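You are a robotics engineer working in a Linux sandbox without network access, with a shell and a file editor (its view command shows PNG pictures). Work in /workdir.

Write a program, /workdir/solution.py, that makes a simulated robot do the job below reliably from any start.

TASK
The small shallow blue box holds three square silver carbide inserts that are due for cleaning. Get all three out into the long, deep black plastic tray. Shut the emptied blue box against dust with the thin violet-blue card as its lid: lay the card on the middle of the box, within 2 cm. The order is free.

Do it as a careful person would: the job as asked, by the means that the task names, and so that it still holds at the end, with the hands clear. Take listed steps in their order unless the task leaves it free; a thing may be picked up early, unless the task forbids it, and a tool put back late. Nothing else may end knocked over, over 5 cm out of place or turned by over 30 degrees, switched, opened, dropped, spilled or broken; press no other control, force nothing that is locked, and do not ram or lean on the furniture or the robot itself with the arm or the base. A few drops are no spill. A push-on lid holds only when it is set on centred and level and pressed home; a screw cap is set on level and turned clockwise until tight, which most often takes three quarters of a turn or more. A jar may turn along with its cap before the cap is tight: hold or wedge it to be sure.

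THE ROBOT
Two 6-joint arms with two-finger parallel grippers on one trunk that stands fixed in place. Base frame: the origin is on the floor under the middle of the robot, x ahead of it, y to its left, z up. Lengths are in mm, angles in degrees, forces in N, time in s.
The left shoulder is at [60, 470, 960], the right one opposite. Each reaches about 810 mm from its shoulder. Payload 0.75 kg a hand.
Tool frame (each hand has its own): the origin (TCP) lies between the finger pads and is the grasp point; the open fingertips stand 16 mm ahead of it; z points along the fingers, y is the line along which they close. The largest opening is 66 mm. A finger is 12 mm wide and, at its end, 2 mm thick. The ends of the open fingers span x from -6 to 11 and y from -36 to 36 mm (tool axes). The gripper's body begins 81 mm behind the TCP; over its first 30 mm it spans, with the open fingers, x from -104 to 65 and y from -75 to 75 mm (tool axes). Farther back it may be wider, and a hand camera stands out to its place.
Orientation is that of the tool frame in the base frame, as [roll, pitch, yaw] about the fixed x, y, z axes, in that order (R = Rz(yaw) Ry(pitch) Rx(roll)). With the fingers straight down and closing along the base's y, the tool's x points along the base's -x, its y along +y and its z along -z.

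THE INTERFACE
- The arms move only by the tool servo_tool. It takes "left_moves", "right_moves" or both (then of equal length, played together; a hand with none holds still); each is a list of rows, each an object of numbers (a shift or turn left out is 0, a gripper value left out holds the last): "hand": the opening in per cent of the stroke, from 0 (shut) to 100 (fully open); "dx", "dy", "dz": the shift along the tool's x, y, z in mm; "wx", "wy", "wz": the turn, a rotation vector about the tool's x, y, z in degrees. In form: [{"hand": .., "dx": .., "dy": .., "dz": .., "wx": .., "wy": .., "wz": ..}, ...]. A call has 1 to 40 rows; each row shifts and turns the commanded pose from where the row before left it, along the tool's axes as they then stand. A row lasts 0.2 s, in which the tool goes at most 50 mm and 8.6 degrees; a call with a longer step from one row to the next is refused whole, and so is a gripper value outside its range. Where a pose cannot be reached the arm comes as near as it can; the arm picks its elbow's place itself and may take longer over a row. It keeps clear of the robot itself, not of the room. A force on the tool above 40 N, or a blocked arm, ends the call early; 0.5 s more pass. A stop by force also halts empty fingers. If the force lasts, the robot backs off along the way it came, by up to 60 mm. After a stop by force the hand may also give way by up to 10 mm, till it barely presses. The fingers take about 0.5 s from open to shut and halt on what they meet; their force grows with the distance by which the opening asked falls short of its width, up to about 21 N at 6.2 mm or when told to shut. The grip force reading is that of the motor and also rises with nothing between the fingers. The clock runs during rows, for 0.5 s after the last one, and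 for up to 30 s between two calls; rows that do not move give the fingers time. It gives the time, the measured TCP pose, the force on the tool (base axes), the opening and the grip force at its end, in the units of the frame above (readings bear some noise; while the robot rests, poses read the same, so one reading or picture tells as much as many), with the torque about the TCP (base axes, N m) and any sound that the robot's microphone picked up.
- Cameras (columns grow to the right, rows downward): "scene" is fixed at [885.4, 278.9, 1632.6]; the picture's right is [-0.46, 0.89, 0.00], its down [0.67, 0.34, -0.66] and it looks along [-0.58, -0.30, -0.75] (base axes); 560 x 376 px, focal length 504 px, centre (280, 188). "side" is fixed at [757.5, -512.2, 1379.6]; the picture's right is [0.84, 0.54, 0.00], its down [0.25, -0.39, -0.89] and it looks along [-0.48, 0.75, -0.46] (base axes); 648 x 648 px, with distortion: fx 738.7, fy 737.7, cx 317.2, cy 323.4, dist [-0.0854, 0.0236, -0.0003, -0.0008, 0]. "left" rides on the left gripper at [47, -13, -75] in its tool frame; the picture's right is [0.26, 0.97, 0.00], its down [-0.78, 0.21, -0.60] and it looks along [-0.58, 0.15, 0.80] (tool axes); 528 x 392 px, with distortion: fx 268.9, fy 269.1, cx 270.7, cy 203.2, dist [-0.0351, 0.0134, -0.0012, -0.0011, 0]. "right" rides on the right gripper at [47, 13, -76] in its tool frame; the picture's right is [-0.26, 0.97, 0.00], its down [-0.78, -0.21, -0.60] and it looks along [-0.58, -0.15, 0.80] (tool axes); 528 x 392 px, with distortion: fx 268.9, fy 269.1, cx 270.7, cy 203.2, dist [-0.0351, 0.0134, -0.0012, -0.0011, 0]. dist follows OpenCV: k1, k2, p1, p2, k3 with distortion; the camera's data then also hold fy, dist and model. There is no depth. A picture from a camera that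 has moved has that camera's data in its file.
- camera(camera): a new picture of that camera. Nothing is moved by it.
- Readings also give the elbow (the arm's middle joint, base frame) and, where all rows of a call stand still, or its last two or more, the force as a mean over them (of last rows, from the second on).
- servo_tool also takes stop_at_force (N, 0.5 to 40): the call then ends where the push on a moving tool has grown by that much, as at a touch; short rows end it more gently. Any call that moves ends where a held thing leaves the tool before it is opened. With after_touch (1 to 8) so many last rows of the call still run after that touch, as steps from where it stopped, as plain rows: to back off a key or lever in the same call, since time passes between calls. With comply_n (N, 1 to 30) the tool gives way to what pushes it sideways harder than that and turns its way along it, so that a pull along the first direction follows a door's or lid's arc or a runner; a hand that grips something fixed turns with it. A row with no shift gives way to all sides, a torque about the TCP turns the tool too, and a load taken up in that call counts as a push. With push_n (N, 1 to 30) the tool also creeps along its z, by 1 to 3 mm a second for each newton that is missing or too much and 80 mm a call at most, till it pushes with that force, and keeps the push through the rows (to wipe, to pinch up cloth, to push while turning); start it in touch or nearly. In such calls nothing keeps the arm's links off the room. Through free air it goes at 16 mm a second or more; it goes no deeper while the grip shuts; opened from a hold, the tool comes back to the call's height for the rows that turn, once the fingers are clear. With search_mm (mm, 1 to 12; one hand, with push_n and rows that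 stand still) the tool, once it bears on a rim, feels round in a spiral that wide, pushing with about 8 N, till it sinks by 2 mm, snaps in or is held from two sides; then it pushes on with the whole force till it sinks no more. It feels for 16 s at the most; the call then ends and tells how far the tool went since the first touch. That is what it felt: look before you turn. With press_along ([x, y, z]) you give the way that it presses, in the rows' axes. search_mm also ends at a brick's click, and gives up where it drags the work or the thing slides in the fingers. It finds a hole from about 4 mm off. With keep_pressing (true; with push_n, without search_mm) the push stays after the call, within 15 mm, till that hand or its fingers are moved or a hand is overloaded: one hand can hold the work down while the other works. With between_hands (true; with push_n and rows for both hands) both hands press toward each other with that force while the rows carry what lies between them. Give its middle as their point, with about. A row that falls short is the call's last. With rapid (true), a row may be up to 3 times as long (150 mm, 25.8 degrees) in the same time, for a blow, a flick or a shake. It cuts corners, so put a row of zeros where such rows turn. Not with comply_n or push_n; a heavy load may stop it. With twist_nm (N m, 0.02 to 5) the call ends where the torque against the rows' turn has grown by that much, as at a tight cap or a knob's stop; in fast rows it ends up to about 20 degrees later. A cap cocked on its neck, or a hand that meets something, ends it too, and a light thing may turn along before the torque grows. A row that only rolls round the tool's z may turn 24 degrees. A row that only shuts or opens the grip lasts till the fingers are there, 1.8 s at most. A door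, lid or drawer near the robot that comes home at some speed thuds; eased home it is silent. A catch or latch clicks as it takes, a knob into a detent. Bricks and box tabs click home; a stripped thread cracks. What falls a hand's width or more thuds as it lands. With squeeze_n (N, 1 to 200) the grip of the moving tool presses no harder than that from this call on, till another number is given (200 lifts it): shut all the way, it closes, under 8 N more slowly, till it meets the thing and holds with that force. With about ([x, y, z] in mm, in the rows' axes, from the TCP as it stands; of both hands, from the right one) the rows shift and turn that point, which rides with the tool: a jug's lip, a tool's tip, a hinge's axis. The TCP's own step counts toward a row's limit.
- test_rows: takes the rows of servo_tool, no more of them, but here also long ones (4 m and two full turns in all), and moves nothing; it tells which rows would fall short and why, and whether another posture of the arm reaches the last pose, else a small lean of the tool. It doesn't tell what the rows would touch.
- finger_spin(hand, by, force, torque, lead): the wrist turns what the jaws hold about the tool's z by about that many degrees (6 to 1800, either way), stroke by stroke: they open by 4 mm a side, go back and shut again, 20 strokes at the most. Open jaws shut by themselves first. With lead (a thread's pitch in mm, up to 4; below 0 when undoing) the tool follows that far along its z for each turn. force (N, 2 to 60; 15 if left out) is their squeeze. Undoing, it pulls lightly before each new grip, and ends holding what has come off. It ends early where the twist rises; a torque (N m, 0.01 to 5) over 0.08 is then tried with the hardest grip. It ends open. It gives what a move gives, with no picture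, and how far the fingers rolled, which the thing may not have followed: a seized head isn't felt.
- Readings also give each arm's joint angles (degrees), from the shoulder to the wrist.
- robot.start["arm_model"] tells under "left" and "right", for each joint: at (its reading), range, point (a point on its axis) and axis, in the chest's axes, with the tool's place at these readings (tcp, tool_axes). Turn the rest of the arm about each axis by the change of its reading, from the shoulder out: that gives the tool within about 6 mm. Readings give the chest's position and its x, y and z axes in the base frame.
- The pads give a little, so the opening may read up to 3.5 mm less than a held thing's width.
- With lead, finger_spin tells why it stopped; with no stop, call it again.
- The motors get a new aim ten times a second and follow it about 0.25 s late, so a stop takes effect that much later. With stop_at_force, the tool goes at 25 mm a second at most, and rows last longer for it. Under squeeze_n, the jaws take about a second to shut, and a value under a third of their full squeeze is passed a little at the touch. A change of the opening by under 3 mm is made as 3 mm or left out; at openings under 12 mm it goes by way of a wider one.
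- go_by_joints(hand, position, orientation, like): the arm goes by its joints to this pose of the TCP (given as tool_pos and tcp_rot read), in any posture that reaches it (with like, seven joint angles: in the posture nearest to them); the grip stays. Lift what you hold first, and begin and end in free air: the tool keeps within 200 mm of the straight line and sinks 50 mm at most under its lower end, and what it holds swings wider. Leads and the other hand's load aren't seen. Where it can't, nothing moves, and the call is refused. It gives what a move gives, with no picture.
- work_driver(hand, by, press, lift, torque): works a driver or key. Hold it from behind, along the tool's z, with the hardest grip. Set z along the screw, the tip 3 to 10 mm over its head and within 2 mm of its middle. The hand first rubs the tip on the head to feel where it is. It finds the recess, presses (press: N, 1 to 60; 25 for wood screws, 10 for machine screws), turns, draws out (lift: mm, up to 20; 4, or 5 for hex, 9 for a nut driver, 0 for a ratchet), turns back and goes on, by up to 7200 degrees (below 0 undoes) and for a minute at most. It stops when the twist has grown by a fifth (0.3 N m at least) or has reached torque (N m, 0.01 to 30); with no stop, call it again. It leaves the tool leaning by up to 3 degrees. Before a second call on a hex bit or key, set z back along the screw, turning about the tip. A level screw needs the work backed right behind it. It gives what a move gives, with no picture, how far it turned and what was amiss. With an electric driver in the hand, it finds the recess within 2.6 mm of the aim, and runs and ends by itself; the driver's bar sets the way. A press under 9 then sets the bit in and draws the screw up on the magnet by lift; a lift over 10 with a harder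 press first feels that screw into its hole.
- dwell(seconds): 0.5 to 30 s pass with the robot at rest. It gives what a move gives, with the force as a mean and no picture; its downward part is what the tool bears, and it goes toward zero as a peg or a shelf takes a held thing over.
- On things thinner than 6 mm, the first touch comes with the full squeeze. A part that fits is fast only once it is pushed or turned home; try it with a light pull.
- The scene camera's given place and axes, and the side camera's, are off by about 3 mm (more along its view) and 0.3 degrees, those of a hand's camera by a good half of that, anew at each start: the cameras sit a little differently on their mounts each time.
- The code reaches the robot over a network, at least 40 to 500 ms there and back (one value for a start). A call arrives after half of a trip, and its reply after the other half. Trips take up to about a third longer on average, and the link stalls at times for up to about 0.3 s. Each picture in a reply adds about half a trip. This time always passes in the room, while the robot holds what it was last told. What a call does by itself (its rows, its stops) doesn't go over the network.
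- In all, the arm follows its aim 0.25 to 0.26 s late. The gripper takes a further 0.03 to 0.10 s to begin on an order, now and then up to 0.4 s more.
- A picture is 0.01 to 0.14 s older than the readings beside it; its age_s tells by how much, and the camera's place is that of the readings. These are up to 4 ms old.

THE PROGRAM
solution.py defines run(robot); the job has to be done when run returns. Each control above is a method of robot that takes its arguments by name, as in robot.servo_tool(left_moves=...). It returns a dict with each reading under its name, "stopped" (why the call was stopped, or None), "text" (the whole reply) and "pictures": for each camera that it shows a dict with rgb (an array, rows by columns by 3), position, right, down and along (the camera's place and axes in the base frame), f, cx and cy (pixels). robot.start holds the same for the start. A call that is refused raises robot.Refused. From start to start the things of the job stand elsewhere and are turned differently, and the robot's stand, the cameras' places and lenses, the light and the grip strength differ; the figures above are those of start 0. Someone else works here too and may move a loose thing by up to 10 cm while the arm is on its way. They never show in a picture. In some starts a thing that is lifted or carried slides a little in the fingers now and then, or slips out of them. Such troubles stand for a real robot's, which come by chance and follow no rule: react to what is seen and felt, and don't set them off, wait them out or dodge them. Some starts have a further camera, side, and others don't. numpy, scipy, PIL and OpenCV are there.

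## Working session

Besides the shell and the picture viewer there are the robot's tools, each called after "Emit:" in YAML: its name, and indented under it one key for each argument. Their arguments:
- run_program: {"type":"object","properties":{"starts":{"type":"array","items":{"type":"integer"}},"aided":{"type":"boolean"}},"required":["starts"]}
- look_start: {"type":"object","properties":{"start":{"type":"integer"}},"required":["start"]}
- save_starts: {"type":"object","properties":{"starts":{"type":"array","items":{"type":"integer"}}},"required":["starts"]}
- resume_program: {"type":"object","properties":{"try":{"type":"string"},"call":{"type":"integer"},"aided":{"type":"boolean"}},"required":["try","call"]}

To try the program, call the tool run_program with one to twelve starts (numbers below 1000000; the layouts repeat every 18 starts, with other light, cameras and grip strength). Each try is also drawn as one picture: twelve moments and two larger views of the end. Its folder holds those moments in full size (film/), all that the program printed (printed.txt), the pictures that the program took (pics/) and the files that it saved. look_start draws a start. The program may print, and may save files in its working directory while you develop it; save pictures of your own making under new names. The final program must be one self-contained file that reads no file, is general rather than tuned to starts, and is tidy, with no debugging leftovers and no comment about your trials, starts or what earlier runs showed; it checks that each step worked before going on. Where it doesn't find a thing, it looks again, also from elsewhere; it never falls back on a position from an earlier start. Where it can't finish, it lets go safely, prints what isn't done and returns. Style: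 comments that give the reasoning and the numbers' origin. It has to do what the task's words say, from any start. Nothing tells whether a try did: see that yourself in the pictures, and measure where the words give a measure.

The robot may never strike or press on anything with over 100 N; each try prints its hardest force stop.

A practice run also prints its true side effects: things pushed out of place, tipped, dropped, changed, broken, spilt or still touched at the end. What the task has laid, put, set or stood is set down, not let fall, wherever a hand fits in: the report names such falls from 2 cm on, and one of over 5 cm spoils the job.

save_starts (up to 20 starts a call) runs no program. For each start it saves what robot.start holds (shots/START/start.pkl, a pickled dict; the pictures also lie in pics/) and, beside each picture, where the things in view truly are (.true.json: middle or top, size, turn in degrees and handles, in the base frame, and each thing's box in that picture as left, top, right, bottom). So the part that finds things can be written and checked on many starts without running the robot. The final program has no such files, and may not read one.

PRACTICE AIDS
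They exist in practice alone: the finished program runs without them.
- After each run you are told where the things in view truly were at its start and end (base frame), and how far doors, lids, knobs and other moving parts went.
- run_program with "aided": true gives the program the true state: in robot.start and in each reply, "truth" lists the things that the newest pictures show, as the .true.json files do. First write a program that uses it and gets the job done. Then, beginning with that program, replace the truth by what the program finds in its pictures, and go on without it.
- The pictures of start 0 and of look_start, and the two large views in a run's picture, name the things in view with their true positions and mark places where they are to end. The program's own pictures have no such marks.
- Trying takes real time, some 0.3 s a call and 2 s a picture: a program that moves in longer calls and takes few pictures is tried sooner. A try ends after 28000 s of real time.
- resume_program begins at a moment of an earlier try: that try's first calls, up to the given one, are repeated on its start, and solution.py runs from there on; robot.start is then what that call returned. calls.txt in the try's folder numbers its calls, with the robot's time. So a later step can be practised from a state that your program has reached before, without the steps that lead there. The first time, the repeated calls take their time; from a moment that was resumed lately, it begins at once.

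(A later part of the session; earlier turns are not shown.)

```bash
cd /workdir; cat src/c_finger.py src/d_arm.py
```

```text
# ---------------------------------------------------------------- the gripper

# Three edges of a fingertip that the hand camera sees against the work, triangulated from its
# pictures at several openings. Tool frame, with y counted outward from half the opening.
TIP_EDGES = np.array([[[7.8, 0.0, 16.0], [-2.0, 0.0, 16.0]],
                      [[-2.0, 0.0, 16.0], [-12.8, 3.0, -14.0]],
                      [[13.8, 15.2, -14.0], [7.8, 2.05, 16.0]]])
# The finger's corners at its tip, its knee and its root, in the same frame.
FINGER = np.array([[[7.8, 0, 16], [-2, 0, 16], [-2, 2, 16], [7.8, 2, 16]],
                   [[17, 4, -28], [-18, 4, -28], [-18, 21, -28], [17, 21, -28]],
                   [[27, 4, -52], [-27, 4, -52], [-27, 27, -52], [27, 27, -52]]], float)
# The finger's slide and the rail behind it, which fill the lower corners of the hand camera's pictures.
SLIDE = np.array([[22, 45, -45], [-90, 20, -60], [-90, 120, -60], [0, 120, -45]], float)

# The middle between the two fingertips' ends: the point by which the hand is steered.
TIP = np.array([2.9, 0.0, 16.0])
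TIP_HALF_WIDTH = 4.9
STROKE = 66.0
# The gripper's rail, its middle, the camera and the housing opposite, within the given envelope
# (x from -104 to 65, y within 75): x from, x to, half width, z of the underside.
BODY_PARTS = ((-25, 25, 75, -78), (-30, 30, 50, -78), (40, 65, 25, -70), (-104, -30, 22, -81))
# Points round these parts, at their undersides and 15 and 30 mm farther back.
BODY = np.vstack([np.linspace(a, b, 2 + int(np.abs(np.subtract(a, b)).max() / 6)) + (z - back) * UP - TIP
                  for (low, high, half, z), back in product(BODY_PARTS, (0, 15, 30))
                  for a, b in pairwise([(low, half, 0), (high, half, 0), (high, -half, 0), (low, -half, 0), (low, half, 0)])])


def on_finger(points, opening, side):
    """Tool-frame places of finger points, for the finger on the tool's +y (side 1) or -y (side -1)."""
    return (points + [0, opening / 2, 0]) * [1, side, 1]


@cache
def finger_points(opening):
    """Points on the fingers' surface, from TIP along the tool's axes, close enough to check clearances."""
    rings = [FINGER[0] + share * (FINGER[1] - FINGER[0]) for share in (0, 0.05, 0.15, 0.27, 0.4, 0.6, 0.8)]
    rings += [FINGER[1] + share * (FINGER[2] - FINGER[1]) for share in (0, 0.25, 0.5, 0.75, 1)]
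    rings += [FINGER[2] - [0, 0, back] for back in (8, 16)]
    rings = np.array(rings)
    finger = np.vstack([rings, (rings + np.roll(rings, 1, axis=1)) / 2]).reshape(-1, 3)
    return np.vstack([on_finger(finger, opening, -1), on_finger(finger, opening, 1)]) - TIP


def tip_edge_points(opening):
    """Points along the tip edges of both fingers, each with a second one a little farther along."""
    shares = np.linspace(0.12, 0.88, 10)[:, None]
    points, ahead = [], []
    for side in (-1, 1):
        for a, b in on_finger(TIP_EDGES, opening, side):
            points.append(a + shares * (b - a))
            ahead.append(points[-1] + 0.01 * side * (b - a))
    return np.vstack(points), np.vstack(ahead)


def calibrate(view, opening):
    """Shift and turn a view, given in the tool frame, till the fingertips lie on their edges.

    Returns the share of edge points that fit, on the finger where it is lower.
    """
    image = -view.smooth.max(2)
    points, ahead = tip_edge_points(opening)
    normals = -edge_normals(view, points, ahead)
    # The mount is known to about 2 mm, which is 6 px: first find the best shift within 15 px.
    shifts = level_grid(np.zeros(3), 15, 1).reshape(-1, 1, 3)[..., :2]
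    pixels = view.project(points) + shifts
    fall = sample(image, pixels - 2 * normals) - sample(image, pixels + 2 * normals)
    shift = shifts[np.clip(fall, -50, 50).sum(1).argmax()]
    moved = lambda x, p: (p - view.position - x[:3]) @ turn(x[3:]) + view.position
    x = np.zeros(6)
    for reach in (6, 3, 2):
        edges, height = find_edges(image, view.project(moved(x, points)) + shift, normals, reach)
        use, shift = height > 15, 0
        if use.sum() < 20:
            return 0.0
        x, error = fit_edges(lambda v: view.project(moved(v, points[use])), np.zeros(6),
                             np.array([4, 4, 4, 0.2, 0.2, 0.2]), x, edges[use], normals[use])
    view.position, view.axes = view.position + x[:3], turn(x[3:]) @ view.axes
    use[use] = error < 0.7
    return use.reshape(2, -1).mean(1).min()


# ---------------------------------------------------------------- the arms

class Pose:
    """The place of TIP, the heading of the tool's x, and a level rotation vector that tilts the hand."""

    def __init__(self, tip, yaw, tilt=(0, 0, 0)):
        self.tip, self.yaw, self.tilt = np.array(tip, float), float(yaw), np.array(tilt, float)
        self.axes = turn(self.tilt) @ np.column_stack([heading(yaw), heading(yaw - 90), -UP])

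    @classmethod
    def of(cls, tip, axes):
        axis = np.cross(-UP, axes[:, 2])
        tilt = unit(axis) * np.degrees(np.arccos(np.clip(-axes[2, 2], -1, 1)))
        x = turn(-tilt) @ axes[:, 0]
        return cls(tip, np.degrees(np.arctan2(x[1], x[0])), tilt)

    def shifted(self, by):
        return Pose(self.tip + by, self.yaw, self.tilt)

    def at_height(self, z):
        return self.shifted(UP * (z - self.tip[2]))

    def backed(self, height):
        """The pose drawn back along the fingers till the tip is this much higher."""
        return self.shifted(self.axes[:, 2] * height / self.axes[2, 2])

    def approach(self, height):
        """A pose this high on the way down to this one. The fingers taper, so the way along them has
        the most room; only the last 10 mm, where the floor is felt for, are straight down."""
        return self.shifted(min(height, 10) * UP).backed(max(height - 10, 0))

    def toward(self, other, share, swing):
        """The pose this share of the way to another, with a turn by `swing` in all."""
        return Pose(self.tip + share * (other.tip - self.tip), self.yaw + share * swing,
                    self.tilt + share * (other.tilt - self.tilt))

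    def distance(self, other):
        return np.linalg.norm((self.tip - other.tip)[:2])

    def to_base(self, points):
        return self.tip + points @ self.axes.T


class Chain:
    """Kinematics of one arm's six turning joints, from the robot's own arm model."""

    def __init__(self, start, side):
        model = start["arm_model"][side]
        chest, frame = np.array(start["chest position"]), np.array(start["chest axes"])
        self.used = [i for i, (low, high) in enumerate(model["range"]) if high > low]
        self.rest = np.array(model["at"])[self.used]
        self.range = np.array(model["range"])[self.used]
        self.points = np.array(model["point"])[self.used] @ frame + chest
        self.hinges = np.array(model["axis"])[self.used] @ frame
        self.tcp = np.array(model["tcp"]) @ frame + chest
        self.axes = Rotation.from_matrix((np.array(model["tool_axes"]) @ frame).T).as_matrix()
        shoulder, elbow, wrist = self.points[[1, 2, 4]]
        self.shoulder, self.hand_length = shoulder, np.linalg.norm(self.tcp - wrist)
        self.stretch = np.linalg.norm(elbow - shoulder) + np.linalg.norm(wrist - elbow)

    def forward(self, joints):
        """The TCP's place and axes, and each joint's point and axis."""
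        rotation, shift, points, hinges = np.eye(3), np.zeros(3), [], []
        for point, hinge, angle in zip(self.points, self.hinges, joints - self.rest):
            points.append(rotation @ point + shift)
            hinges.append(rotation @ hinge)
            step = turn(hinge * angle)
            shift, rotation = shift + rotation @ (point - step @ point), rotation @ step
        return rotation @ self.tcp + shift, rotation @ self.axes, np.array(points), np.array(hinges)

    def inverse(self, tcp, axes, near):
        """Joint angles for a pose, found by damped Newton steps from a posture near it."""
        joints = np.array(near, float)
        for _ in range(50):
            place, rotation, points, hinges = self.forward(joints)
            error = np.r_[tcp - place, turn_of(axes @ rotation.T)]
            if np.abs(error).max() < 0.005:
                break
            slope = np.vstack([np.radians(np.cross(hinges, place - points)).T, hinges.T])
            step = np.linalg.solve(slope.T @ slope + 1e-3 * np.eye(6), slope.T @ error)
            joints += step * min(1.0, 15 / max(np.abs(step).max(), 1e-9))
        return joints


class Arm:
    """One arm, steered in joint space so that each joint's friction can be made up for."""

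    # Friction holds a joint short of its aim. These are the leads that it needs going down and going
    # up, measured with slow sweeps; each free move improves them, within 0.6 degrees.
    LEADS = np.array([(-0.12, -1.9, -0.35, -0.05, -0.25, -0.25), (0.15, 0.4, 0.25, 0.15, 0.25, 0.15)])
    # Errors that shift the fingertips by under 0.4 mm aren't worth a new aim.
    SMALL = np.array([0.04, 0.08, 0.06, 0.12, 0.1, 0.3])
    SHOULDER = np.eye(6)[1]
    # The straighter the elbow, the more of the joints' friction shows as force; under 40 degrees that
    # alone can pass the 40 N that stop a move. This much spare reach keeps it bent by 45.
    EASY = 30.0

    def __init__(self, robot, side):
        self.robot, self.side = robot, side
        self.sign = 1 if side == "left" else -1
        self.chain = Chain(robot.start, side)
        self.lead = self.LEADS.copy()
        self.skew = np.eye(3)       # turns the read orientation into the true one
        self.levelled = False
        self.mounts = []            # (weight, place, axes) of the camera in the tool frame
        self.covered = None         # the pixels that the fingers covered in its last picture
        self.read(robot.start)
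        self.aim = self.joints.copy()

    def read(self, reply):
        self.angles = reply[self.side + "_joint angles"]
        self.tcp = np.array(reply[self.side + "_tool_pos"], float)
        self.axes = Rotation.from_euler("xyz", reply[self.side + "_tcp_rot"], degrees=True).as_matrix()
        self.opening = reply[self.side + "_opening"]
        self.joints = self.chain.inverse(self.tcp, self.axes, np.array(self.angles)[self.chain.used])

    def pose(self):
        axes = self.skew @ self.axes
        return Pose.of(self.tcp + axes @ TIP, axes)

    # -- what the arm can reach

    def bearing(self, point):
        return np.degrees(np.arctan2(*(point - self.chain.shoulder)[1::-1]))

    def twist(self, pose):
        """About the angle that the last joint needs: 0 with the tool's x toward the shoulder."""
        return wrap(pose.yaw - 180 - self.bearing(pose.tip), 360)

    def swing(self, start, goal):
        """The turn from one pose to another by way of the last joint's middle, which keeps it off its stops."""
        return self.twist(goal) - self.twist(start) + self.bearing(goal.tip) - self.bearing(start.tip)

    def spare(self, pose):
        """How much farther the wrist could go with the elbow still bent by 26 degrees."""
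        wrist = pose.tip - pose.axes @ TIP - self.chain.hand_length * self.skew.T @ pose.axes[:, 2]
        return self.chain.stretch * np.cos(np.radians(13)) - np.linalg.norm(wrist - self.chain.shoulder)

    def joints_for(self, pose, near):
        return self.chain.inverse(pose.tip - pose.axes @ TIP, self.skew.T @ pose.axes, near)

    def reaches(self, pose):
        if self.spare(pose) < 0:
            return False
        # Start from a half-bent arm that points at the pose.
        joints = self.joints_for(pose, np.array([-self.bearing(pose.tip), 35, 65, 0, 80, self.twist(pose)]))
        return np.all((joints > self.chain.range[:, 0] + 4) & (joints < self.chain.range[:, 1] - 4))

    def leaned(self, pose, spare):
        """The pose, with the fingers pointing outward as much as is needed to reach it with this much to spare."""
        outward = heading(self.bearing(pose.tip) - 90)
        for extra in range(50):
            tried = Pose(pose.tip, pose.yaw, pose.tilt + extra * outward)
            if self.spare(tried) >= spare:
                return tried
        raise Trouble("the %s arm can't reach (%.0f, %.0f, %.0f)" % (self.side, *pose.tip))

    def vantage(self, point, height):
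        """A pose from which the camera sees a point, and 60 mm round it, just ahead of the fingertips.

        The camera goes on the side away from the shoulder, where leaning the hand for more reach
        turns its view down onto the work. 20 degrees are kept from the last joint's stop.
        """
        bearing = self.bearing(point)
        yaw = -self.sign * max(90, 20 - self.sign * bearing)
        for lean in range(0, 45, 3):
            pose = Pose(point + 22 * heading(yaw), yaw, lean * heading(bearing - 90)).backed(height)
            if self.spare(pose) > self.EASY:
                break
        return pose

    # -- moving

    def send(self, aims, rest, opening=None, **options):
        """Play joint aims as rows of servo_tool, then stand still for `rest` rows."""
        rows = []
        tcp, axes = self.chain.forward(self.aim)[:2]
        for aim in aims:
            next_tcp, next_axes = self.chain.forward(aim)[:2]
            rotation = turn_of(axes.T @ next_axes)
            # A change of lead can make a step longer than a row may be (50 mm, 8.6 degrees).
            parts = int(max(np.linalg.norm(next_tcp - tcp) / 48, np.linalg.norm(rotation) / 8.4)) + 1
            for part in range(parts):
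                shift = (axes @ turn(rotation * part / parts)).T @ (next_tcp - tcp) / parts
                rows.append(dict(zip(("dx", "dy", "dz", "wx", "wy", "wz"), map(float, np.r_[shift, rotation / parts]))))
            tcp, axes, self.aim = next_tcp, next_axes, aim
        rows += [{"dx": 0.0} for _ in range(rest)]
        if opening is not None:
            rows[0]["hand"] = float(np.clip(100 * opening / STROKE, 0, 100))
        for first in range(0, len(rows), 40):
            try:
                reply = self.robot.servo_tool(**{self.side + "_moves": rows[first:first + 40]}, **options)
                self.read(reply)
                reason = reply["stopped"]
            except self.robot.Refused as refusal:
                reason = str(refusal)
            if reason:
                self.rebase()
                raise Trouble("a move didn't finish: " + reason)

    def rebase(self):
        """Rows count from the commanded pose, which a stop leaves unknown: command one outright."""
        tcp, axes = self.tcp + 5 * UP, self.axes
        try:
            reply = self.robot.go_by_joints(hand=self.side, position=tcp.tolist(), like=list(self.angles),
                                            orientation=Rotation.from_matrix(axes).as_euler("xyz", degrees=True).tolist())
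        except self.robot.Refused:
            self.aim = self.joints.copy()
            return
        self.read(reply)
        self.aim = self.joints.copy() if reply["stopped"] else self.chain.inverse(tcp, axes, self.joints)

    def drive(self, pose, speed, opening=None, press=0.0):
        """One straight move at `speed` mm/s; to press on something, it is aimed that much lower all the way."""
        start, pose = self.pose().shifted(-press * UP), pose.shifted(-press * UP)
        swing = self.swing(start, pose)
        count = 1 + int(max(np.linalg.norm(pose.tip - start.tip) / (0.2 * speed),
                            (abs(swing) + np.linalg.norm(pose.tilt - start.tilt)) / 7))
        spare = np.clip(min(self.spare(start), self.spare(pose)) - 1, 0, self.EASY)
        wanted, aim, aims = self.joints, self.aim, []
        expected, way = self.joints.copy(), np.zeros(6, int)
        for share in np.arange(1, count + 1) / count:
            wanted = self.joints_for(self.leaned(start.toward(pose, share, swing), spare), wanted)
            moves = np.abs(wanted - expected) > self.SMALL
            way[moves] = np.sign(wanted - expected)[moves]
            expected[moves] = wanted[moves]
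            aim = np.where(moves, wanted + np.where(way > 0, self.lead[1], self.lead[0]), aim)
            aims.append(aim)
        self.send(aims, 2, opening)
        # Friction explains no lag of 2 degrees beyond the leads: then the robot has changed its commanded pose.
        if np.any(np.abs(self.aim - self.joints - self.LEADS.mean(0)) > 2 + np.ptp(self.LEADS, axis=0) / 2):
            dbg('   DESYNC', self.aim - self.joints)  # DEV
            self.rebase()
        elif not press:
            for joint in np.flatnonzero(way):
                self.lead[int(way[joint] > 0), joint] += 0.5 * (expected[joint] - self.joints[joint])
            self.lead = np.clip(self.lead, self.LEADS - 0.6, self.LEADS + 0.6)

    def go(self, pose, within=5.0, speed=150.0, opening=None):
        """Move through free air till the readings put the tip this near the pose (twice that in height)."""
        for _ in range(5):
            self.drive(pose, speed, opening)
            error = self.pose().tip - pose.tip
            if np.linalg.norm(error * [1, 1, 0.5]) < within:
                break
            # Friction leaves the tip a few millimetres high at most.
            if error[2] > within + 12:
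                raise Trouble("the hand has come down on something")

    def grip(self, opening, **options):
        self.send([], 4, opening, **options)

    def ease(self, lead=0.3, rest=2):
        """Take load off the tip after a touch. Between its two leads, friction keeps the shoulder where it is."""
        self.send([self.aim + min(self.joints[1] + lead - self.aim[1], 0) * self.SHOULDER], rest)

    def lower(self, floor, depth):
        """Let the tip down from just above `floor` till it bears lightly, or is `depth` below that.

        The force reading is mostly friction, so the touch is told from the tip's staying behind.
        Only the shoulder turns: the other joints stay put, and with them the tip's place. Going
        down it mostly lags under 0.6 degrees, so 0.9 without the tip sinking is a touch of a few
        newtons. Stretched out it can stick for 1 degree: a touch well above the floor must bear more.
        """
        level, shoulder = self.pose().tip[2], self.joints[1]
        per_mm = np.degrees(1 / np.linalg.norm((self.tcp - self.chain.shoulder)[:2]))
        # Where no touch is wanted (a depth below 0), the first step stops short and the others are finer.
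        stride = 2.0 if depth > 0 else 0.8
        step = shoulder + 0.2 + per_mm * max(level - floor + 3 * min(depth, 0), 0) - self.aim[1]
        for _ in range(25):
            self.send([self.aim + step * self.SHOULDER], 2)
            step, z = stride * per_mm, self.pose().tip[2]
            dbg('      lower z-floor %.1f' % (z - floor), self.pose().tip[:2], 'lag %.2f %.2f' % (self.aim[1] - shoulder, self.aim[1] - self.joints[1]))  # DEV
            if z < floor - depth:
                break
            if z < level - 0.7:
                level, shoulder = z, self.joints[1]
            elif self.aim[1] - shoulder > (0.9 if z < floor + 2.5 else 1.7):
                return True
        return False

    # -- the hand camera

    def look(self, empty=True):
        """A picture from the hand camera, placed by the calibrated mount and the known skew."""
        view = View(self.robot.camera(camera=self.side)["pictures"][self.side])
        view.position, view.axes = self.axes.T @ (view.position - self.tcp), self.axes.T @ view.axes
        if empty and self.opening > 18:
            share = calibrate(view, self.opening)
            if share > 0.5:
                # A wide opening measures the camera's distance best.
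                self.mounts.append(((share * self.opening) ** 2, view.position, view.axes))
        if self.mounts:
            weights, places, axes = zip(*self.mounts)
            view.position = np.average(places, 0, weights)
            view.axes = Rotation.from_matrix(axes).mean(weights).as_matrix()
        for side in (-1, 1):
            finger = on_finger(FINGER, self.opening, side)
            view.hide(np.vstack(finger[:2]), 1)
            view.hide(np.vstack([*finger[1:], on_finger(SLIDE, self.opening, side)]), 2)
        self.covered = view.hidden.copy()
        axes = self.skew @ self.axes
        view.position, view.axes = self.tcp + axes @ view.position, axes @ view.axes
        return view

    def level_by(self, view, thing):
        """Fit a thing in this arm's view, and take from a good fit the hand's true tilt.

        The readings are up to 6 degrees off at first; later that changes by about a degree with the posture.
        """
        spread = 0.7 if self.levelled else 4.0
        fitted, correction = refine(view, thing, self.tcp, height=8.0, tilt=spread)
        dbg('    fit', fitted, '%.2f/%.2f' % (thing.score, fitted.score), turn_of(correction @ self.skew))  # DEV
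        if fitted.score < GOOD_FIT or np.linalg.norm(turn_of(correction)) > 3 + 2 * spread:
            return Thing(thing.kind, thing.foot, thing.yaw)
        self.skew, self.levelled = correction @ self.skew, True
        view.position, view.axes = self.tcp + correction @ (view.position - self.tcp), correction @ view.axes
        return fitted

    def hide_in(self, view):
        """Mark this arm, as a row of 80 mm cubes and the gripper's hull, as covering part of a fixed camera's picture."""
        points = self.chain.forward(self.joints)[2]
        cube = 40 * np.array(np.meshgrid(*[(-1, 1)] * 3)).reshape(3, -1).T
        for a, b in zip(points[[0, 2, 4]], points[[2, 4, 5]]):
            for centre in np.linspace(a, b, 10):
                view.hide(centre + cube, 1)
        view.hide(self.pose().to_base(np.vstack([finger_points(self.opening), BODY, BODY - 40 * UP])), 3)
```

```bash
cd /workdir; cat src/e_plan.py
```

```text
# ---------------------------------------------------------------- planning

# Room that the gripper should keep from each thing: its measuring error and the arm's, together.
MARGIN = {TRAY: 6.0, BOX: 3.0, CARD: 3.0, INSERT: 3.5}
# From an insert's middle, how far the open fingers extend at each thing's height, that margin included.
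ROOM = {TRAY: 45.0, BOX: 28.0, CARD: 20.0, INSERT: 20.0}
LEANS = range(-35, 36, 5)
# The least distance between the middles of two inserts in the tray: half a width and half a diagonal.
APART = 18.0


class Hold:
    """How the hand stands to a thing, its fingertips down on the level of the thing's underside.

    It is turned from the thing's length, leaned about the closing line (so that both fingers still
    reach the floor), rolled about the tool's x, shifted along the tool's x and y, and perhaps raised.
    """

    def __init__(self, opening, turned, lean, roll=0.0, shift=(0.0, 0.0), cost=0.0, raised=0.0, stroke=0.0):
        self.opening, self.turned, self.lean, self.roll, self.shift = opening, turned, lean, roll, shift
        self.raised, self.stroke, self.cost = raised, stroke, cost + 0.003 * lean ** 2
        self.shortfall, self.blocker = 0.0, None

    def pose(self, thing):
        yaw = thing.yaw + self.turned
        x, y = heading(yaw), heading(yaw - 90)
        rise = TIP_HALF_WIDTH * abs(np.sin(np.radians(self.lean))) + self.opening / 2 * abs(np.sin(np.radians(self.roll)))
        return Pose(thing.foot + self.shift[0] * x + self.shift[1] * y + (rise + self.raised) * UP, yaw, self.lean * y + self.roll * x)

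    def __repr__(self):  # DEV
        return 'hold(op %g turn %g lean %g roll %g shift %s up %g cost %.1f short %.1f %s)' % (self.opening, self.turned, self.lean, self.roll, np.round(self.shift, 1), self.raised, self.cost, self.shortfall, self.blocker and self.blocker.kind.name)  # DEV


def clearance(pose, points, thing, walls_only=False):
    """Least distance from a thing to points that ride with the hand; below 0, how deep they are in it.

    Fingers that reach into the box or the tray must stay within its walls. The gripper's body may
    stand out over them, and there only the walls themselves count.
    """
    points = pose.to_base(points)
    beside = thing.outside(points)
    if thing.kind in (BOX, TRAY) and thing.outside(pose.tip) < 0:
        beside = np.maximum(beside, -beside - WALL) if walls_only else -beside - WALL
        if walls_only:
            # A wall could slip between the points, which are 6 mm apart: one so near it has to be above it.
            beside[beside < 3] = -np.inf
    above = points[:, 2] - thing.foot[2] - thing.kind.height
    return np.where((beside > 0) & (above > 0), np.hypot(beside, above), np.maximum(beside, above)).min()


def price(missing):
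    """The cost of missing room: a millimetre is a small risk, several are a sure touch."""
    return max(missing, 0) + 0.4 * max(missing, 0) ** 2


def best_hold(arm, thing, holds, obstacles):
    """The cheapest hold that the arm reaches, missing room costing the most. None if it reaches none."""
    best, twist = None, arm.twist(arm.pose())
    for hold in sorted(holds, key=lambda hold: hold.cost):
        if best and hold.cost > best.cost:
            break
        pose = hold.pose(thing)
        spare = min(arm.spare(pose), arm.spare(pose.approach(50)))
        # A nearly straight elbow is to be avoided, and a long turn of the wrist is a detour.
        hold.cost += 0.004 * max(arm.EASY - spare, 0) ** 2 + 0.01 * abs(arm.twist(pose) - twist)
        if spare < 0 or (best and hold.cost > best.cost):
            continue
        for other in obstacles:
            missing = MARGIN[other.kind] - clearance(pose, finger_points(hold.opening), other)
            if other.kind is TRAY:
                # The body passes over the rim, where a sideways error costs only about half as much room.
                missing = max(missing, MARGIN[TRAY] / 2 - clearance(pose, BODY, other, walls_only=True))
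            hold.cost += price(missing)
            if missing > hold.shortfall:
                hold.shortfall, hold.blocker = missing, other
        if (not best or hold.cost < best.cost) and arm.reaches(pose):
            best = hold
    return best


def insert_holds(failed):
    """Ways to pinch an insert by two sides, with 4 mm beside each finger or, in a tight spot, 2.5.

    `failed` tells how the hand was turned to it where a pinch didn't hold: the other two sides are then preferred.
    """
    for gap, turned, lean, roll, shift in product((4, 2.5), (0, 90, 180, 270), LEANS, (0, 3, -3), (0, 2, -2, 4, -4)):
        cost = 0.12 * shift ** 2 + 0.6 * (4 - gap) + 0.3 * abs(roll)
        cost += 2 * sum(abs(wrap(angle - turned, 180)) < 45 for angle in failed)
        # A leaned finger bears with its lower corner, about 1 mm from its middle for each 7 degrees.
        yield Hold(INSERT.width + 2 * gap, turned, lean, roll, (shift + lean / 7, 0), cost)


def sliding_holds(kind):
    """Ways to rest the shut fingertips on a thing's top, or the box's floor, up to a quarter of its width off its middle."""
    shifts, top = kind.width * np.array([0, 0.24, -0.24]), WALL if kind is BOX else kind.height
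    for turned, lean, along, side in product(range(0, 360, 45 if kind is INSERT else 90), LEANS, shifts, shifts):
        yield Hold(0, turned, lean, shift=(along + lean / 7, side), cost=3 * np.hypot(along, side) / kind.width, raised=top)


def away_from(blocker, thing):
    """The direction that takes a thing straight away from another."""
    return unit(np.array([np.subtract(*blocker.outside(thing.foot + [step, -step])) for step in np.eye(3)]))


def crowding(insert, shifts, obstacles):
    """The room that an insert lacks, after each of these straight shifts, to be pinched at any heading."""
    paths, lacking = insert.foot + np.linspace(0, shifts, 20), np.zeros(len(shifts))
    for other in obstacles:
        gaps = other.outside(paths)[..., None]
        if other.kind is BOX and other.outside(insert.foot) < 0:
            # Within the box, the nearer end wall and the nearer long wall each count.
            gaps = np.array([BOX.length, BOX.width]) / 2 - WALL - np.abs(other.to_own(paths)[..., :2])
        lacking += np.maximum(ROOM[other.kind] - gaps[-1], 0).sum(-1)
        # On the way, it and a fingertip need about 0.6 of that room; where it has less, it mustn't come nearer.
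        lacking[np.any(gaps.min(0) < np.minimum(gaps[0] - 0.5, 0.6 * ROOM[other.kind]), -1)] = np.inf
    return lacking


def way_out(arm, insert, obstacles, least_x):
    """A short shift, not away from the arm, that brings a hemmed-in insert on the bench into the open."""
    shifts = level_grid(np.zeros(3), 80, 4).reshape(-1, 3)
    ends = insert.foot + shifts
    cost = 0.1 * np.linalg.norm(shifts, axis=1) + 0.04 * np.linalg.norm(ends - arm.chain.shoulder, axis=1)
    cost[ends[:, 0] < min(least_x, insert.foot[0])] = np.inf
    return shifts[(cost + crowding(insert, shifts, obstacles)).argmin()]


def drawing_holds(insert, box, obstacles):
    """Ways to draw an insert across the box by shutting the fingers; they are turned from the box's length.

    A fingertip that rests on the insert would take the light box along. So the other finger backs
    the long wall toward which it goes, from outside and at first 5 mm off.
    """
    insert, place, lengths = Thing(INSERT, insert.foot, box.yaw), box.to_own(insert.foot), np.arange(8, 33, 4)
    for side, slant in product((1, -1), range(-30, 31, 10)):
        way = heading(90 * side + slant)
        lacking = crowding(insert, np.outer(lengths, heading(box.yaw + 90 * side + slant)), obstacles) + 0.1 * lengths
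        # Aslant, the backing finger meets the wall with its edge, which at the rim is 8 mm from its middle.
        span = (side * BOX.width / 2 - place[1]) / way[1] + 8 * abs(way[0] / way[1]) + 5
        if np.isinf(lacking.min()) or abs(place[0] + span * way[0]) > BOX.length / 2 - 5:
            continue
        # The resting finger's inner face is up to 4 mm ahead of the insert's middle, for room at the wall behind.
        for sign, lean, ahead in product((1, -1), LEANS, (1, 4)):
            turned, opening = 90 * (side + sign) + slant, span - ahead
            resting = Hold(0, turned, lean, shift=(lean / 7, sign * ahead), raised=INSERT.height)
            missing = MARGIN[BOX] - clearance(resting.pose(insert), finger_points(0), box)
            if opening < STROKE and missing < MARGIN[BOX]:
                yield Hold(opening, turned, lean, shift=(lean / 7, sign * (ahead + opening / 2)), raised=INSERT.height,
                           cost=lacking.min() + price(missing) + 0.2 * ahead + 0.1 * abs(slant),
                           stroke=5 + lengths[lacking.argmin()])


def drop_holds(taken, here, lean_now):
    """Ways to reach the tray's floor, not far from `here` and clear of the `taken` places along it.

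    For more reach the hand may also roll, about where it passes the rim. Where it doesn't fit in
    even so, it stops 8 mm above the floor.
    """
    rolls = (0, 7, -7, 14, -14, 20, -20)
    for along, turned, lean, roll, side, raised in product(range(-95, 96, 5), (0, 180), LEANS, rolls, (0, 5, -5), (0, 8)):
        gap = min((abs(along - place) for place in taken), default=np.inf)
        if gap > APART:
            shift = (along if turned == 0 else -along, side - (TRAY.height - WALL) * np.tan(np.radians(roll)))
            # At the lean at which it was taken, the insert lands flat.
            cost = 0.008 * abs(along - here) + 0.05 * abs(side) + 0.04 * abs(lean - lean_now) + 0.008 * roll ** 2
            yield Hold(INSERT.width + 7, turned, lean, roll, shift, cost + 0.02 * max(32 - gap, 0) ** 2 + 0.7 * raised, raised)


def card_holds(lean, along):
    """The card is too long for the jaws, so it is taken across its width, at best at its middle."""
    return [Hold(64, turned, lean, shift=(along + lean / 10, 0), cost=0.002 * along ** 2) for turned in (0, 180)]


def low_route(arm, start, goal, points, tray):
    """Poses that carry these points (tool axes) from start to goal at low height, round the tray.

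    None if no way with one corner keeps clear.
    """
    def room(a, b):
        swing = arm.swing(a, b)
        shares = np.linspace(0, 1, 2 + int((a.distance(b) + abs(swing)) / 15))
        return min(clearance(a.toward(b, share, swing), points, tray) for share in shares)

    needed = min(12.0, room(start, start) - 1, room(goal, goal) - 1)
    middle = (start.tip + goal.tip) / 2
    corners = [Pose(tip, goal.yaw, goal.tilt) for tip in level_grid(middle, 120, 15).reshape(-1, 3)]
    corners.sort(key=lambda corner: corner.distance(start) + corner.distance(goal))
    return next(([corner, goal] for corner in corners if min(room(start, corner), room(corner, goal)) >= needed), None)
```

```bash
cd /workdir; sed -n 1,360p src/f_job.py
```

```text
# ---------------------------------------------------------------- the job

INSERTS = 3
# The middle and the reach of the part of the bench that the arms can work on. The height is a first
# guess only: the hand camera measures it, and the fingers feel for it.
BENCH, BENCH_REACH = np.array([450.0, 0.0, 880.0]), 380.0
# The fingertips cross the bench this high: the tray is 69 mm tall and nothing near it over 76.
TRAVEL = 92.0
# Things are lifted this high, 15 mm over the box's rim.
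LIFT = BOX.height + 15
# A firm hold on a few grams of carbide; the card is squeezed no harder than its weight needs.
SQUEEZE = {INSERT: 12.0, CARD: 8.0}
# Openings that tell of a hold. The pads give, so a thing reads up to 3.5 mm under its width. An insert
# may be held askew, up to its diagonal, or may have tipped up and be held by its faces. The box is
# only 6 mm wider than the card and mustn't be taken for it.
HELD_AT = {INSERT: ((10.5, 22.0), (1.0, 3.5)), CARD: ((49.5, 57.5),)}
# The task allows the card 20 mm from the box's middle; 8 are left for the measuring error. So near
# the middle, its centre of mass is within the walls that carry it, and it can only lie flat.
LID_WITHIN = 12.0
# The box may be slid this far from where it stood, to make room: nothing may end 50 mm out of place,
# and the rest is for the measuring error and for what the fingers drag it sideways.
BOX_PLAY = 35.0


class Job:
    def __init__(self, robot):
        self.robot = robot
        self.arms = [Arm(robot, "left"), Arm(robot, "right")]
        self.arm = None         # the arm at work; the places below are as its camera sees them
        self.things = {}        # box, tray and card by their kinds
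        self.tray_seen_by = None    # the arm whose camera last measured the tray
        self.outreached = None  # the arm that last found no free spot in the tray within its reach
        self.card_home = None   # where the card last lay free on the bench
        self.box_home = None    # where the box stood at first
        self.in_box = INSERTS   # how many inserts were last seen in the box
        self.in_tray = []       # inserts seen in the tray, in the tray's own axes
        self.spots = []         # how far along the tray inserts were set down
        self.held = None        # the thing in the fingers, at the place from which it was taken
        self.hold = None        # and how it was taken
        self.misses = []        # the poses at which a pinch didn't lift its thing

    box = property(lambda self: self.things[BOX])
    tray = property(lambda self: self.things[TRAY])
    card = property(lambda self: self.things[CARD])
    bench = property(lambda self: self.box.foot[2] if BOX in self.things else BENCH[2])

    # -- arms

    def rise(self):
        """Back along the fingers to the travelling height."""
        pose = self.arm.pose()
        if pose.tip[2] < self.bench + TRAVEL - 10:
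            self.arm.go(pose.backed(self.bench + TRAVEL - pose.tip[2]), 8, 80)

    def park(self):
        """Both hands high beside their own shoulders, clear of the work and of the fixed cameras' view."""
        if self.arm:
            self.rise()
        for arm in self.arms:
            pose = Pose(arm.chain.shoulder + [200, -90 * arm.sign, 160], 180)
            if arm.pose().distance(pose) > 30:
                arm.go(pose, 20, 200, STROKE)

    def arm_for(self, *things):
        """The arm whose shoulder is nearest to all of these things; the one at work may be 20 mm farther."""
        def way(arm, thing):
            if thing.kind is TRAY and arm is self.outreached:
                return np.inf
            # Either end of the tray will do.
            ends = (-70, 70) if thing.kind is TRAY else (0,)
            return min(np.linalg.norm(thing.to_base([end, 0, 0]) - arm.chain.shoulder) for end in ends)

        return min(self.arms, key=lambda arm: max(way(arm, thing) for thing in things) - 20 * (arm is self.arm))

    def use(self, arm):
        if arm is not self.arm:
            self.park()
            self.arm = arm

    def look_from(self, point, height=100.0):
        """Take the open, empty hand over a point and look at it."""
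        self.rise()
        self.arm.go(self.arm.vantage(np.r_[point[:2], self.bench], height), opening=STROKE)
        return self.arm.look()

    # -- finding things

    def fixed_views(self):
        views = []
        for name in ("scene", "side"):
            if name in self.robot.start["pictures"]:
                views.append(View(self.robot.camera(camera=name)["pictures"][name]))
                for arm in self.arms:
                    arm.hide_in(views[-1])
        return views

    def survey(self, *kinds, doubted=None):
        """Find things to about a centimetre with the fixed cameras or, where these fail or are doubted, with the hands'."""
        self.park()
        views = self.fixed_views()
        for kind in kinds:
            thing = locate(views, Thing(kind, BENCH, 0), BENCH_REACH)
            dbg('survey', thing, round(thing.score, 2))  # DEV
            # Only the tray shares its colour with other things, so more of it must show.
            if thing.score < (0.6 if kind is TRAY else 0.2) or kind is doubted:
                thing = self.search(kind, thing)
            known = self.things.get(kind, thing)
            # A thing that is about where it was keeps its finer measurement.
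            if kind not in self.things or kind is doubted or not thing.agrees_with(known):
                self.things[kind] = thing.turned_like(known)
                if kind is TRAY:
                    self.tray_seen_by = None

    def search(self, kind, hint):
        """Look for a thing from high over the bench, first where a hint of it showed."""
        # From these points, 150 to 170 mm apart, the hand cameras see all that the arms can work on.
        points = [BENCH + [x, y, 0] for y in (200, 50, -100, -250) for x in (-100, 70)]
        if hint.score > 0.05:
            points.insert(0, np.clip(hint.foot, np.min(points, 0) - 80, np.max(points, 0) + 50))
        working, found = self.arm, []
        for point in points:
            self.use(self.arms[int(point[1] < 0)])
            view = self.look_from(point, 180)
            thing = locate([view], Thing(kind, point, 0), 130)
            # The room's floor may pass for the tray by its colour, but not by its outline.
            found.append(fit_tray(view, thing, self.arm.tcp) if kind is TRAY and thing.score > 0.15 else thing)
            dbg('search', found[-1], round(thing.score, 2), round(found[-1].score, 2))  # DEV
            if found[-1].score > 0.75:
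                break
        self.park()
        self.arm = working
        if best_of(found).score < 0.45:
            raise Trouble("the %s is nowhere to be seen" % kind.name)
        return best_of(found)

    def gap_to_box(self, card):
        """Level distance from the card's outline to the box's; below 0, how far it reaches over it."""
        return self.box.outside(card.to_base(CARD.rim)).min()

    def over_box(self, card):
        return self.gap_to_box(card) < 0

    def measure(self, view, kind, fine=True):
        """Measure the box or the card in a hand view, where it was or (not `fine`) anywhere near. True if it is there."""
        for other in (TRAY, CARD):
            if other is not kind:
                view.hide(self.things[other].corners(), 2)
        rough = locate([view], self.things[kind], *((15, 6) if fine else (130,)))
        # A corner will do to steer the camera toward it, but it takes a quarter of it to tell its height.
        if rough.score < (0.25 if fine else 0.03):
            return False
        if kind is CARD and self.gap_to_box(rough) < 10:
            # At the box the card may lie aslant, so there it can't serve to level the hand.
            fitted, _ = refine(view, rough, rough.foot, height=12.0, tilt=2.0, ground=BOX)
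            dbg('    at box', fitted, '%.2f/%.2f' % (rough.score, fitted.score), turn_of(_))  # DEV
        else:
            fitted = self.arm.level_by(view, rough)
        if fitted.score < GOOD_FIT:
            return False
        self.things[kind] = fitted.turned_like(self.things[kind])
        return True

    def visit(self, kind):
        """Measure the box or the card from right above it, wherever it has got to. Returns the view."""
        for attempt in range(4):
            before = self.things[kind]
            view = self.look_from(before.foot)
            if not self.measure(view, kind, fine=False):
                # The tray and the card may be what hides it.
                self.survey(*dict.fromkeys((TRAY, CARD, kind)), doubted=kind if attempt == 2 else None)
            elif self.things[kind].distance(before) < 25:
                return view
        raise Trouble("the hand camera can't make out the %s" % kind.name)

    def measure_tray(self, view):
        """Measure the tray in a view from above it. True if it is about where it was."""
        fitted = fit_tray(view, self.tray.at_height(self.bench), self.arm.tcp)
        dbg('    tray', fitted, '%.2f' % fitted.score, 'wrong %.2f' % contradicted(view, fitted))  # DEV
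        if fitted.score < 0.5 or contradicted(view, fitted) > 0.15:
            return False
        self.things[TRAY], self.tray_seen_by = fitted, self.arm
        return True

    def inserts_in_tray(self, view):
        """Add the inserts that a view shows in the tray to the known ones; returns those in view."""
        found = sure(find_inserts(view, self.tray, self.tray.foot + WALL * UP, TRAY.length / 2))
        places, unmatched = [self.tray.to_own(insert.foot) for insert in found], self.in_tray
        for place in places:
            # From one view to the next a place may differ by over 10 mm; none must be counted twice.
            unmatched = sorted(unmatched, key=lambda old: np.linalg.norm(old - place))
            if unmatched and np.linalg.norm(unmatched[0] - place) < APART + 4:
                unmatched.pop(0)
        self.in_tray = places + unmatched
        dbg('    in tray', found, len(self.in_tray))  # DEV
        return found

    def visit_tray(self, along=None):
        """Measure the tray from above a point this far along it; by default, the point nearest to the box."""
        for attempt in range(4):
            where = np.clip(self.tray.to_own(self.box.foot)[0], -60, 60) if along is None else along
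            view = self.look_from(self.tray.to_base([where, 0, 0]), 130 + 15 * attempt)
            if self.measure_tray(view):
                return self.inserts_in_tray(view)
            self.survey(TRAY, doubted=TRAY if attempt == 2 else None)
        raise Trouble("the hand camera can't make out the tray")

    def count_in_tray(self):
        """Count the inserts in the tray anew: over where they were set and, while any is missing, from end to end."""
        self.in_tray = []
        for along in [np.mean(self.spots or [0]), 70, -70]:
            if self.missing():
                self.visit_tray(along)

    def missing(self):
        return self.in_box + len(self.in_tray) < INSERTS

    # -- taking and setting down

    def take(self, thing, hold, see, depth=7.0):
        """Pinch a thing by its edges and lift it; `see` measures it anew at each stage.

        The fingertips go down till they bear on the thing's floor, or are `depth` below it.
        """
        dbg('take', thing, hold)  # DEV
        self.rise()
        self.arm.go(hold.pose(thing).approach(TRAVEL))
        # At 30 mm the tip is above the box's walls; at 7 it is above inserts and card.
        for height, within in ((30, 2.0), (7, 1.2)):
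            for _ in range(3):
                self.arm.go(hold.pose(thing).approach(height), within, 70, hold.opening)
                thing = see(thing)
                dbg('  hover', height, 'err', self.arm.pose().tip - hold.pose(thing).approach(height).tip)  # DEV
                if self.arm.pose().distance(hold.pose(thing).approach(height)) < 1.5 * within:
                    break
        self.arm.lower(hold.pose(thing).tip[2], depth)
        thing = see(thing)
        pose = hold.pose(thing)
        off = (self.arm.pose().tip - pose.tip) @ Pose(pose.tip, pose.yaw).axes
        dbg('  down: off', off, 'tilt', self.arm.pose().tilt - pose.tilt)  # DEV
        if abs(off[1]) > (hold.opening - thing.kind.width) / 2 + 0.5 or abs(off[0]) > 0.3 * thing.kind.length:
            raise Trouble("the fingers came down beside the %s" % thing.kind.name)
        self.pinch(thing)
        self.misses.append(pose)
        self.held, self.hold = thing, hold
        dbg('  grip', self.arm.opening, self.arm.pose().tip)  # DEV
        self.check_hold()
        self.arm.go(self.arm.pose().approach(self.bench + LIFT - pose.tip[2]), 5, 40)
        self.check_hold()
        self.misses.pop()

    def misses_at(self, insert):
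        """How the hand was turned to an insert at each pinch that has left it lying."""
        return [pose.yaw - insert.yaw for pose in self.misses if insert.outside(pose.tip) < 7]

    def pinch(self, thing):
        # An insert that has fallen upside down offers only its bevels, which may squeeze it out of a steady
        # grip. After such a miss the pads snap shut to get a bite on them, and keep it under a light squeeze.
        snap = thing.flipped and len(self.misses_at(thing)) % 2 == 1
        if snap:
            self.arm.grip(0, squeeze_n=200)
        self.arm.grip(0, squeeze_n=SQUEEZE[thing.kind] / (2 if snap else 1))
        # Friction under the fingertips can stall so light a squeeze: then they are eased, bit by bit.
        for lead in (-0.2, -0.8, -1.3, -1.7):
            if self.arm.opening > thing.kind.width:
                dbg('  STALL', self.arm.opening, self.arm.pose().tip)  # DEV
                self.arm.ease(lead, 5)

    def holding(self):
        return self.held is not None and any(low < self.arm.opening < high for low, high in HELD_AT[self.held.kind])

    def check_hold(self):
        if not self.holding():
            raise Trouble("the %s isn't in the fingers" % self.held.kind.name)

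    def let_go(self):
        """Open by 3.5 mm beside each finger, and rise."""
        self.arm.grip(max(self.arm.opening, self.held.kind.width) + 7)
        self.held = None
        self.arm.go(self.arm.pose().approach(20), 5, 40)
        self.rise()

    def set_down(self, floor):
        """Lower the held thing till it bears, within 8 mm of the expected height, and let go."""
        if not self.arm.lower(floor, 8):
            raise Trouble("found nothing to set the %s on" % self.held.kind.name)
        self.arm.ease()
        self.check_hold()
        self.let_go()

    def rest_on(self, thing, hold, see):
        """Bring the fingertips down on a thing till they bear lightly."""
        self.rise()
        self.arm.go(hold.pose(thing).approach(TRAVEL), opening=hold.opening)
        self.arm.go(hold.pose(thing).approach(28), 3, 70)
        pose = hold.pose(see(thing))
        self.arm.go(pose.approach(7), 1.5, 70)
        self.arm.lower(pose.tip[2], 6)

    def slide(self, thing, by, see, obstacles):
        """Shift a thing with the fingertips resting on it, to make room. False if they have no room even for that."""
        hold = best_hold(self.arm, thing, sliding_holds(thing.kind), obstacles)
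        dbg('slide', thing, by, hold)  # DEV
        if hold is None or hold.shortfall > 3 or np.linalg.norm(by) < 3:
            return False
        self.rest_on(thing, hold, see)
        # A leaning card sinks as it slides. Aiming 5 mm too deep keeps a few newtons on the tips.
        sink = max(thing.foot[2] - self.bench, 0) / 2 * (thing.kind is CARD)
        self.arm.drive(self.arm.pose().shifted(by - sink * UP), 20, press=5.0)
        self.arm.go(self.arm.pose().approach(25), 5, 40)
        return True

    def box_play(self, blocker):
        """How much farther the box may be slid away from a thing; 0 if the arm's friction would eat that up."""
        left = BOX_PLAY - (self.box.foot - self.box_home.foot) @ away_from(blocker, self.box)
        return left if left > 5 else 0.0

    def make_room(self, thing, blocker, distance, obstacles):
        """Slide the box or the card away from what is in the gripper's way."""
        if thing.kind is BOX:
            distance = min(distance, self.box_play(blocker))
        if not self.slide(thing, distance * away_from(blocker, thing), self.see_flat, obstacles):
            raise Trouble("no room for the fingers at the %s" % thing.kind.name)

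    def see_flat(self, thing):
        """The box or the card measured anew from close by."""
        if not self.measure(self.arm.look(), thing.kind):
            raise Trouble("the %s is no longer under the hand" % thing.kind.name)
        return self.things[thing.kind]

    # -- the inserts

    def inserts_on(self, view, ground, middle, reach):
        """The inserts round a middle in the box or, with ground None, on the bench."""
        if ground is BOX:
            return find_inserts(view, self.box, np.r_[middle[:2], self.bench + WALL], reach)
        # One may lie right against the box or the tray. So box and card are left out by their colours,
        # and of the tray only what is at least 6 mm within its outline.
        view.hidden = self.arm.covered.copy()
        view.hidden[cv2.dilate(np.maximum(view.evidence(BOX), view.evidence(CARD)), np.ones((5, 5))) > 0] = 1
        view.hide(self.tray.to_base(TRAY.hull * [1 - 12 / TRAY.length, 1 - 12 / TRAY.width, 1]), 0)
        return find_inserts(view, None, np.r_[middle[:2], self.bench], reach)

    def inserts_in_box(self):
        """Look into the box. Each arm has its own errors, so the tray beside it must be measured by the same arm."""
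        view = self.visit(BOX)
        if self.tray_seen_by is not self.arm:
            self.visit_tray()
            view = self.visit(BOX)
        # Whatever isn't blue in the box is an insert.
        found = self.inserts_on(view, BOX, self.box.foot, BOX.length / 2)
        self.in_box = len(found)
        return found

    def strays(self):
        """Look for an insert that has slipped onto the bench, round the box and the tray."""
        self.visit_tray()
        for x, y in ((0, 0), (-90, 0), (90, 0), (0, 90), (0, -90), (-90, 90), (90, 90), (-90, -90), (90, -90)):
            point = self.box.to_base([x, y, 0])
```

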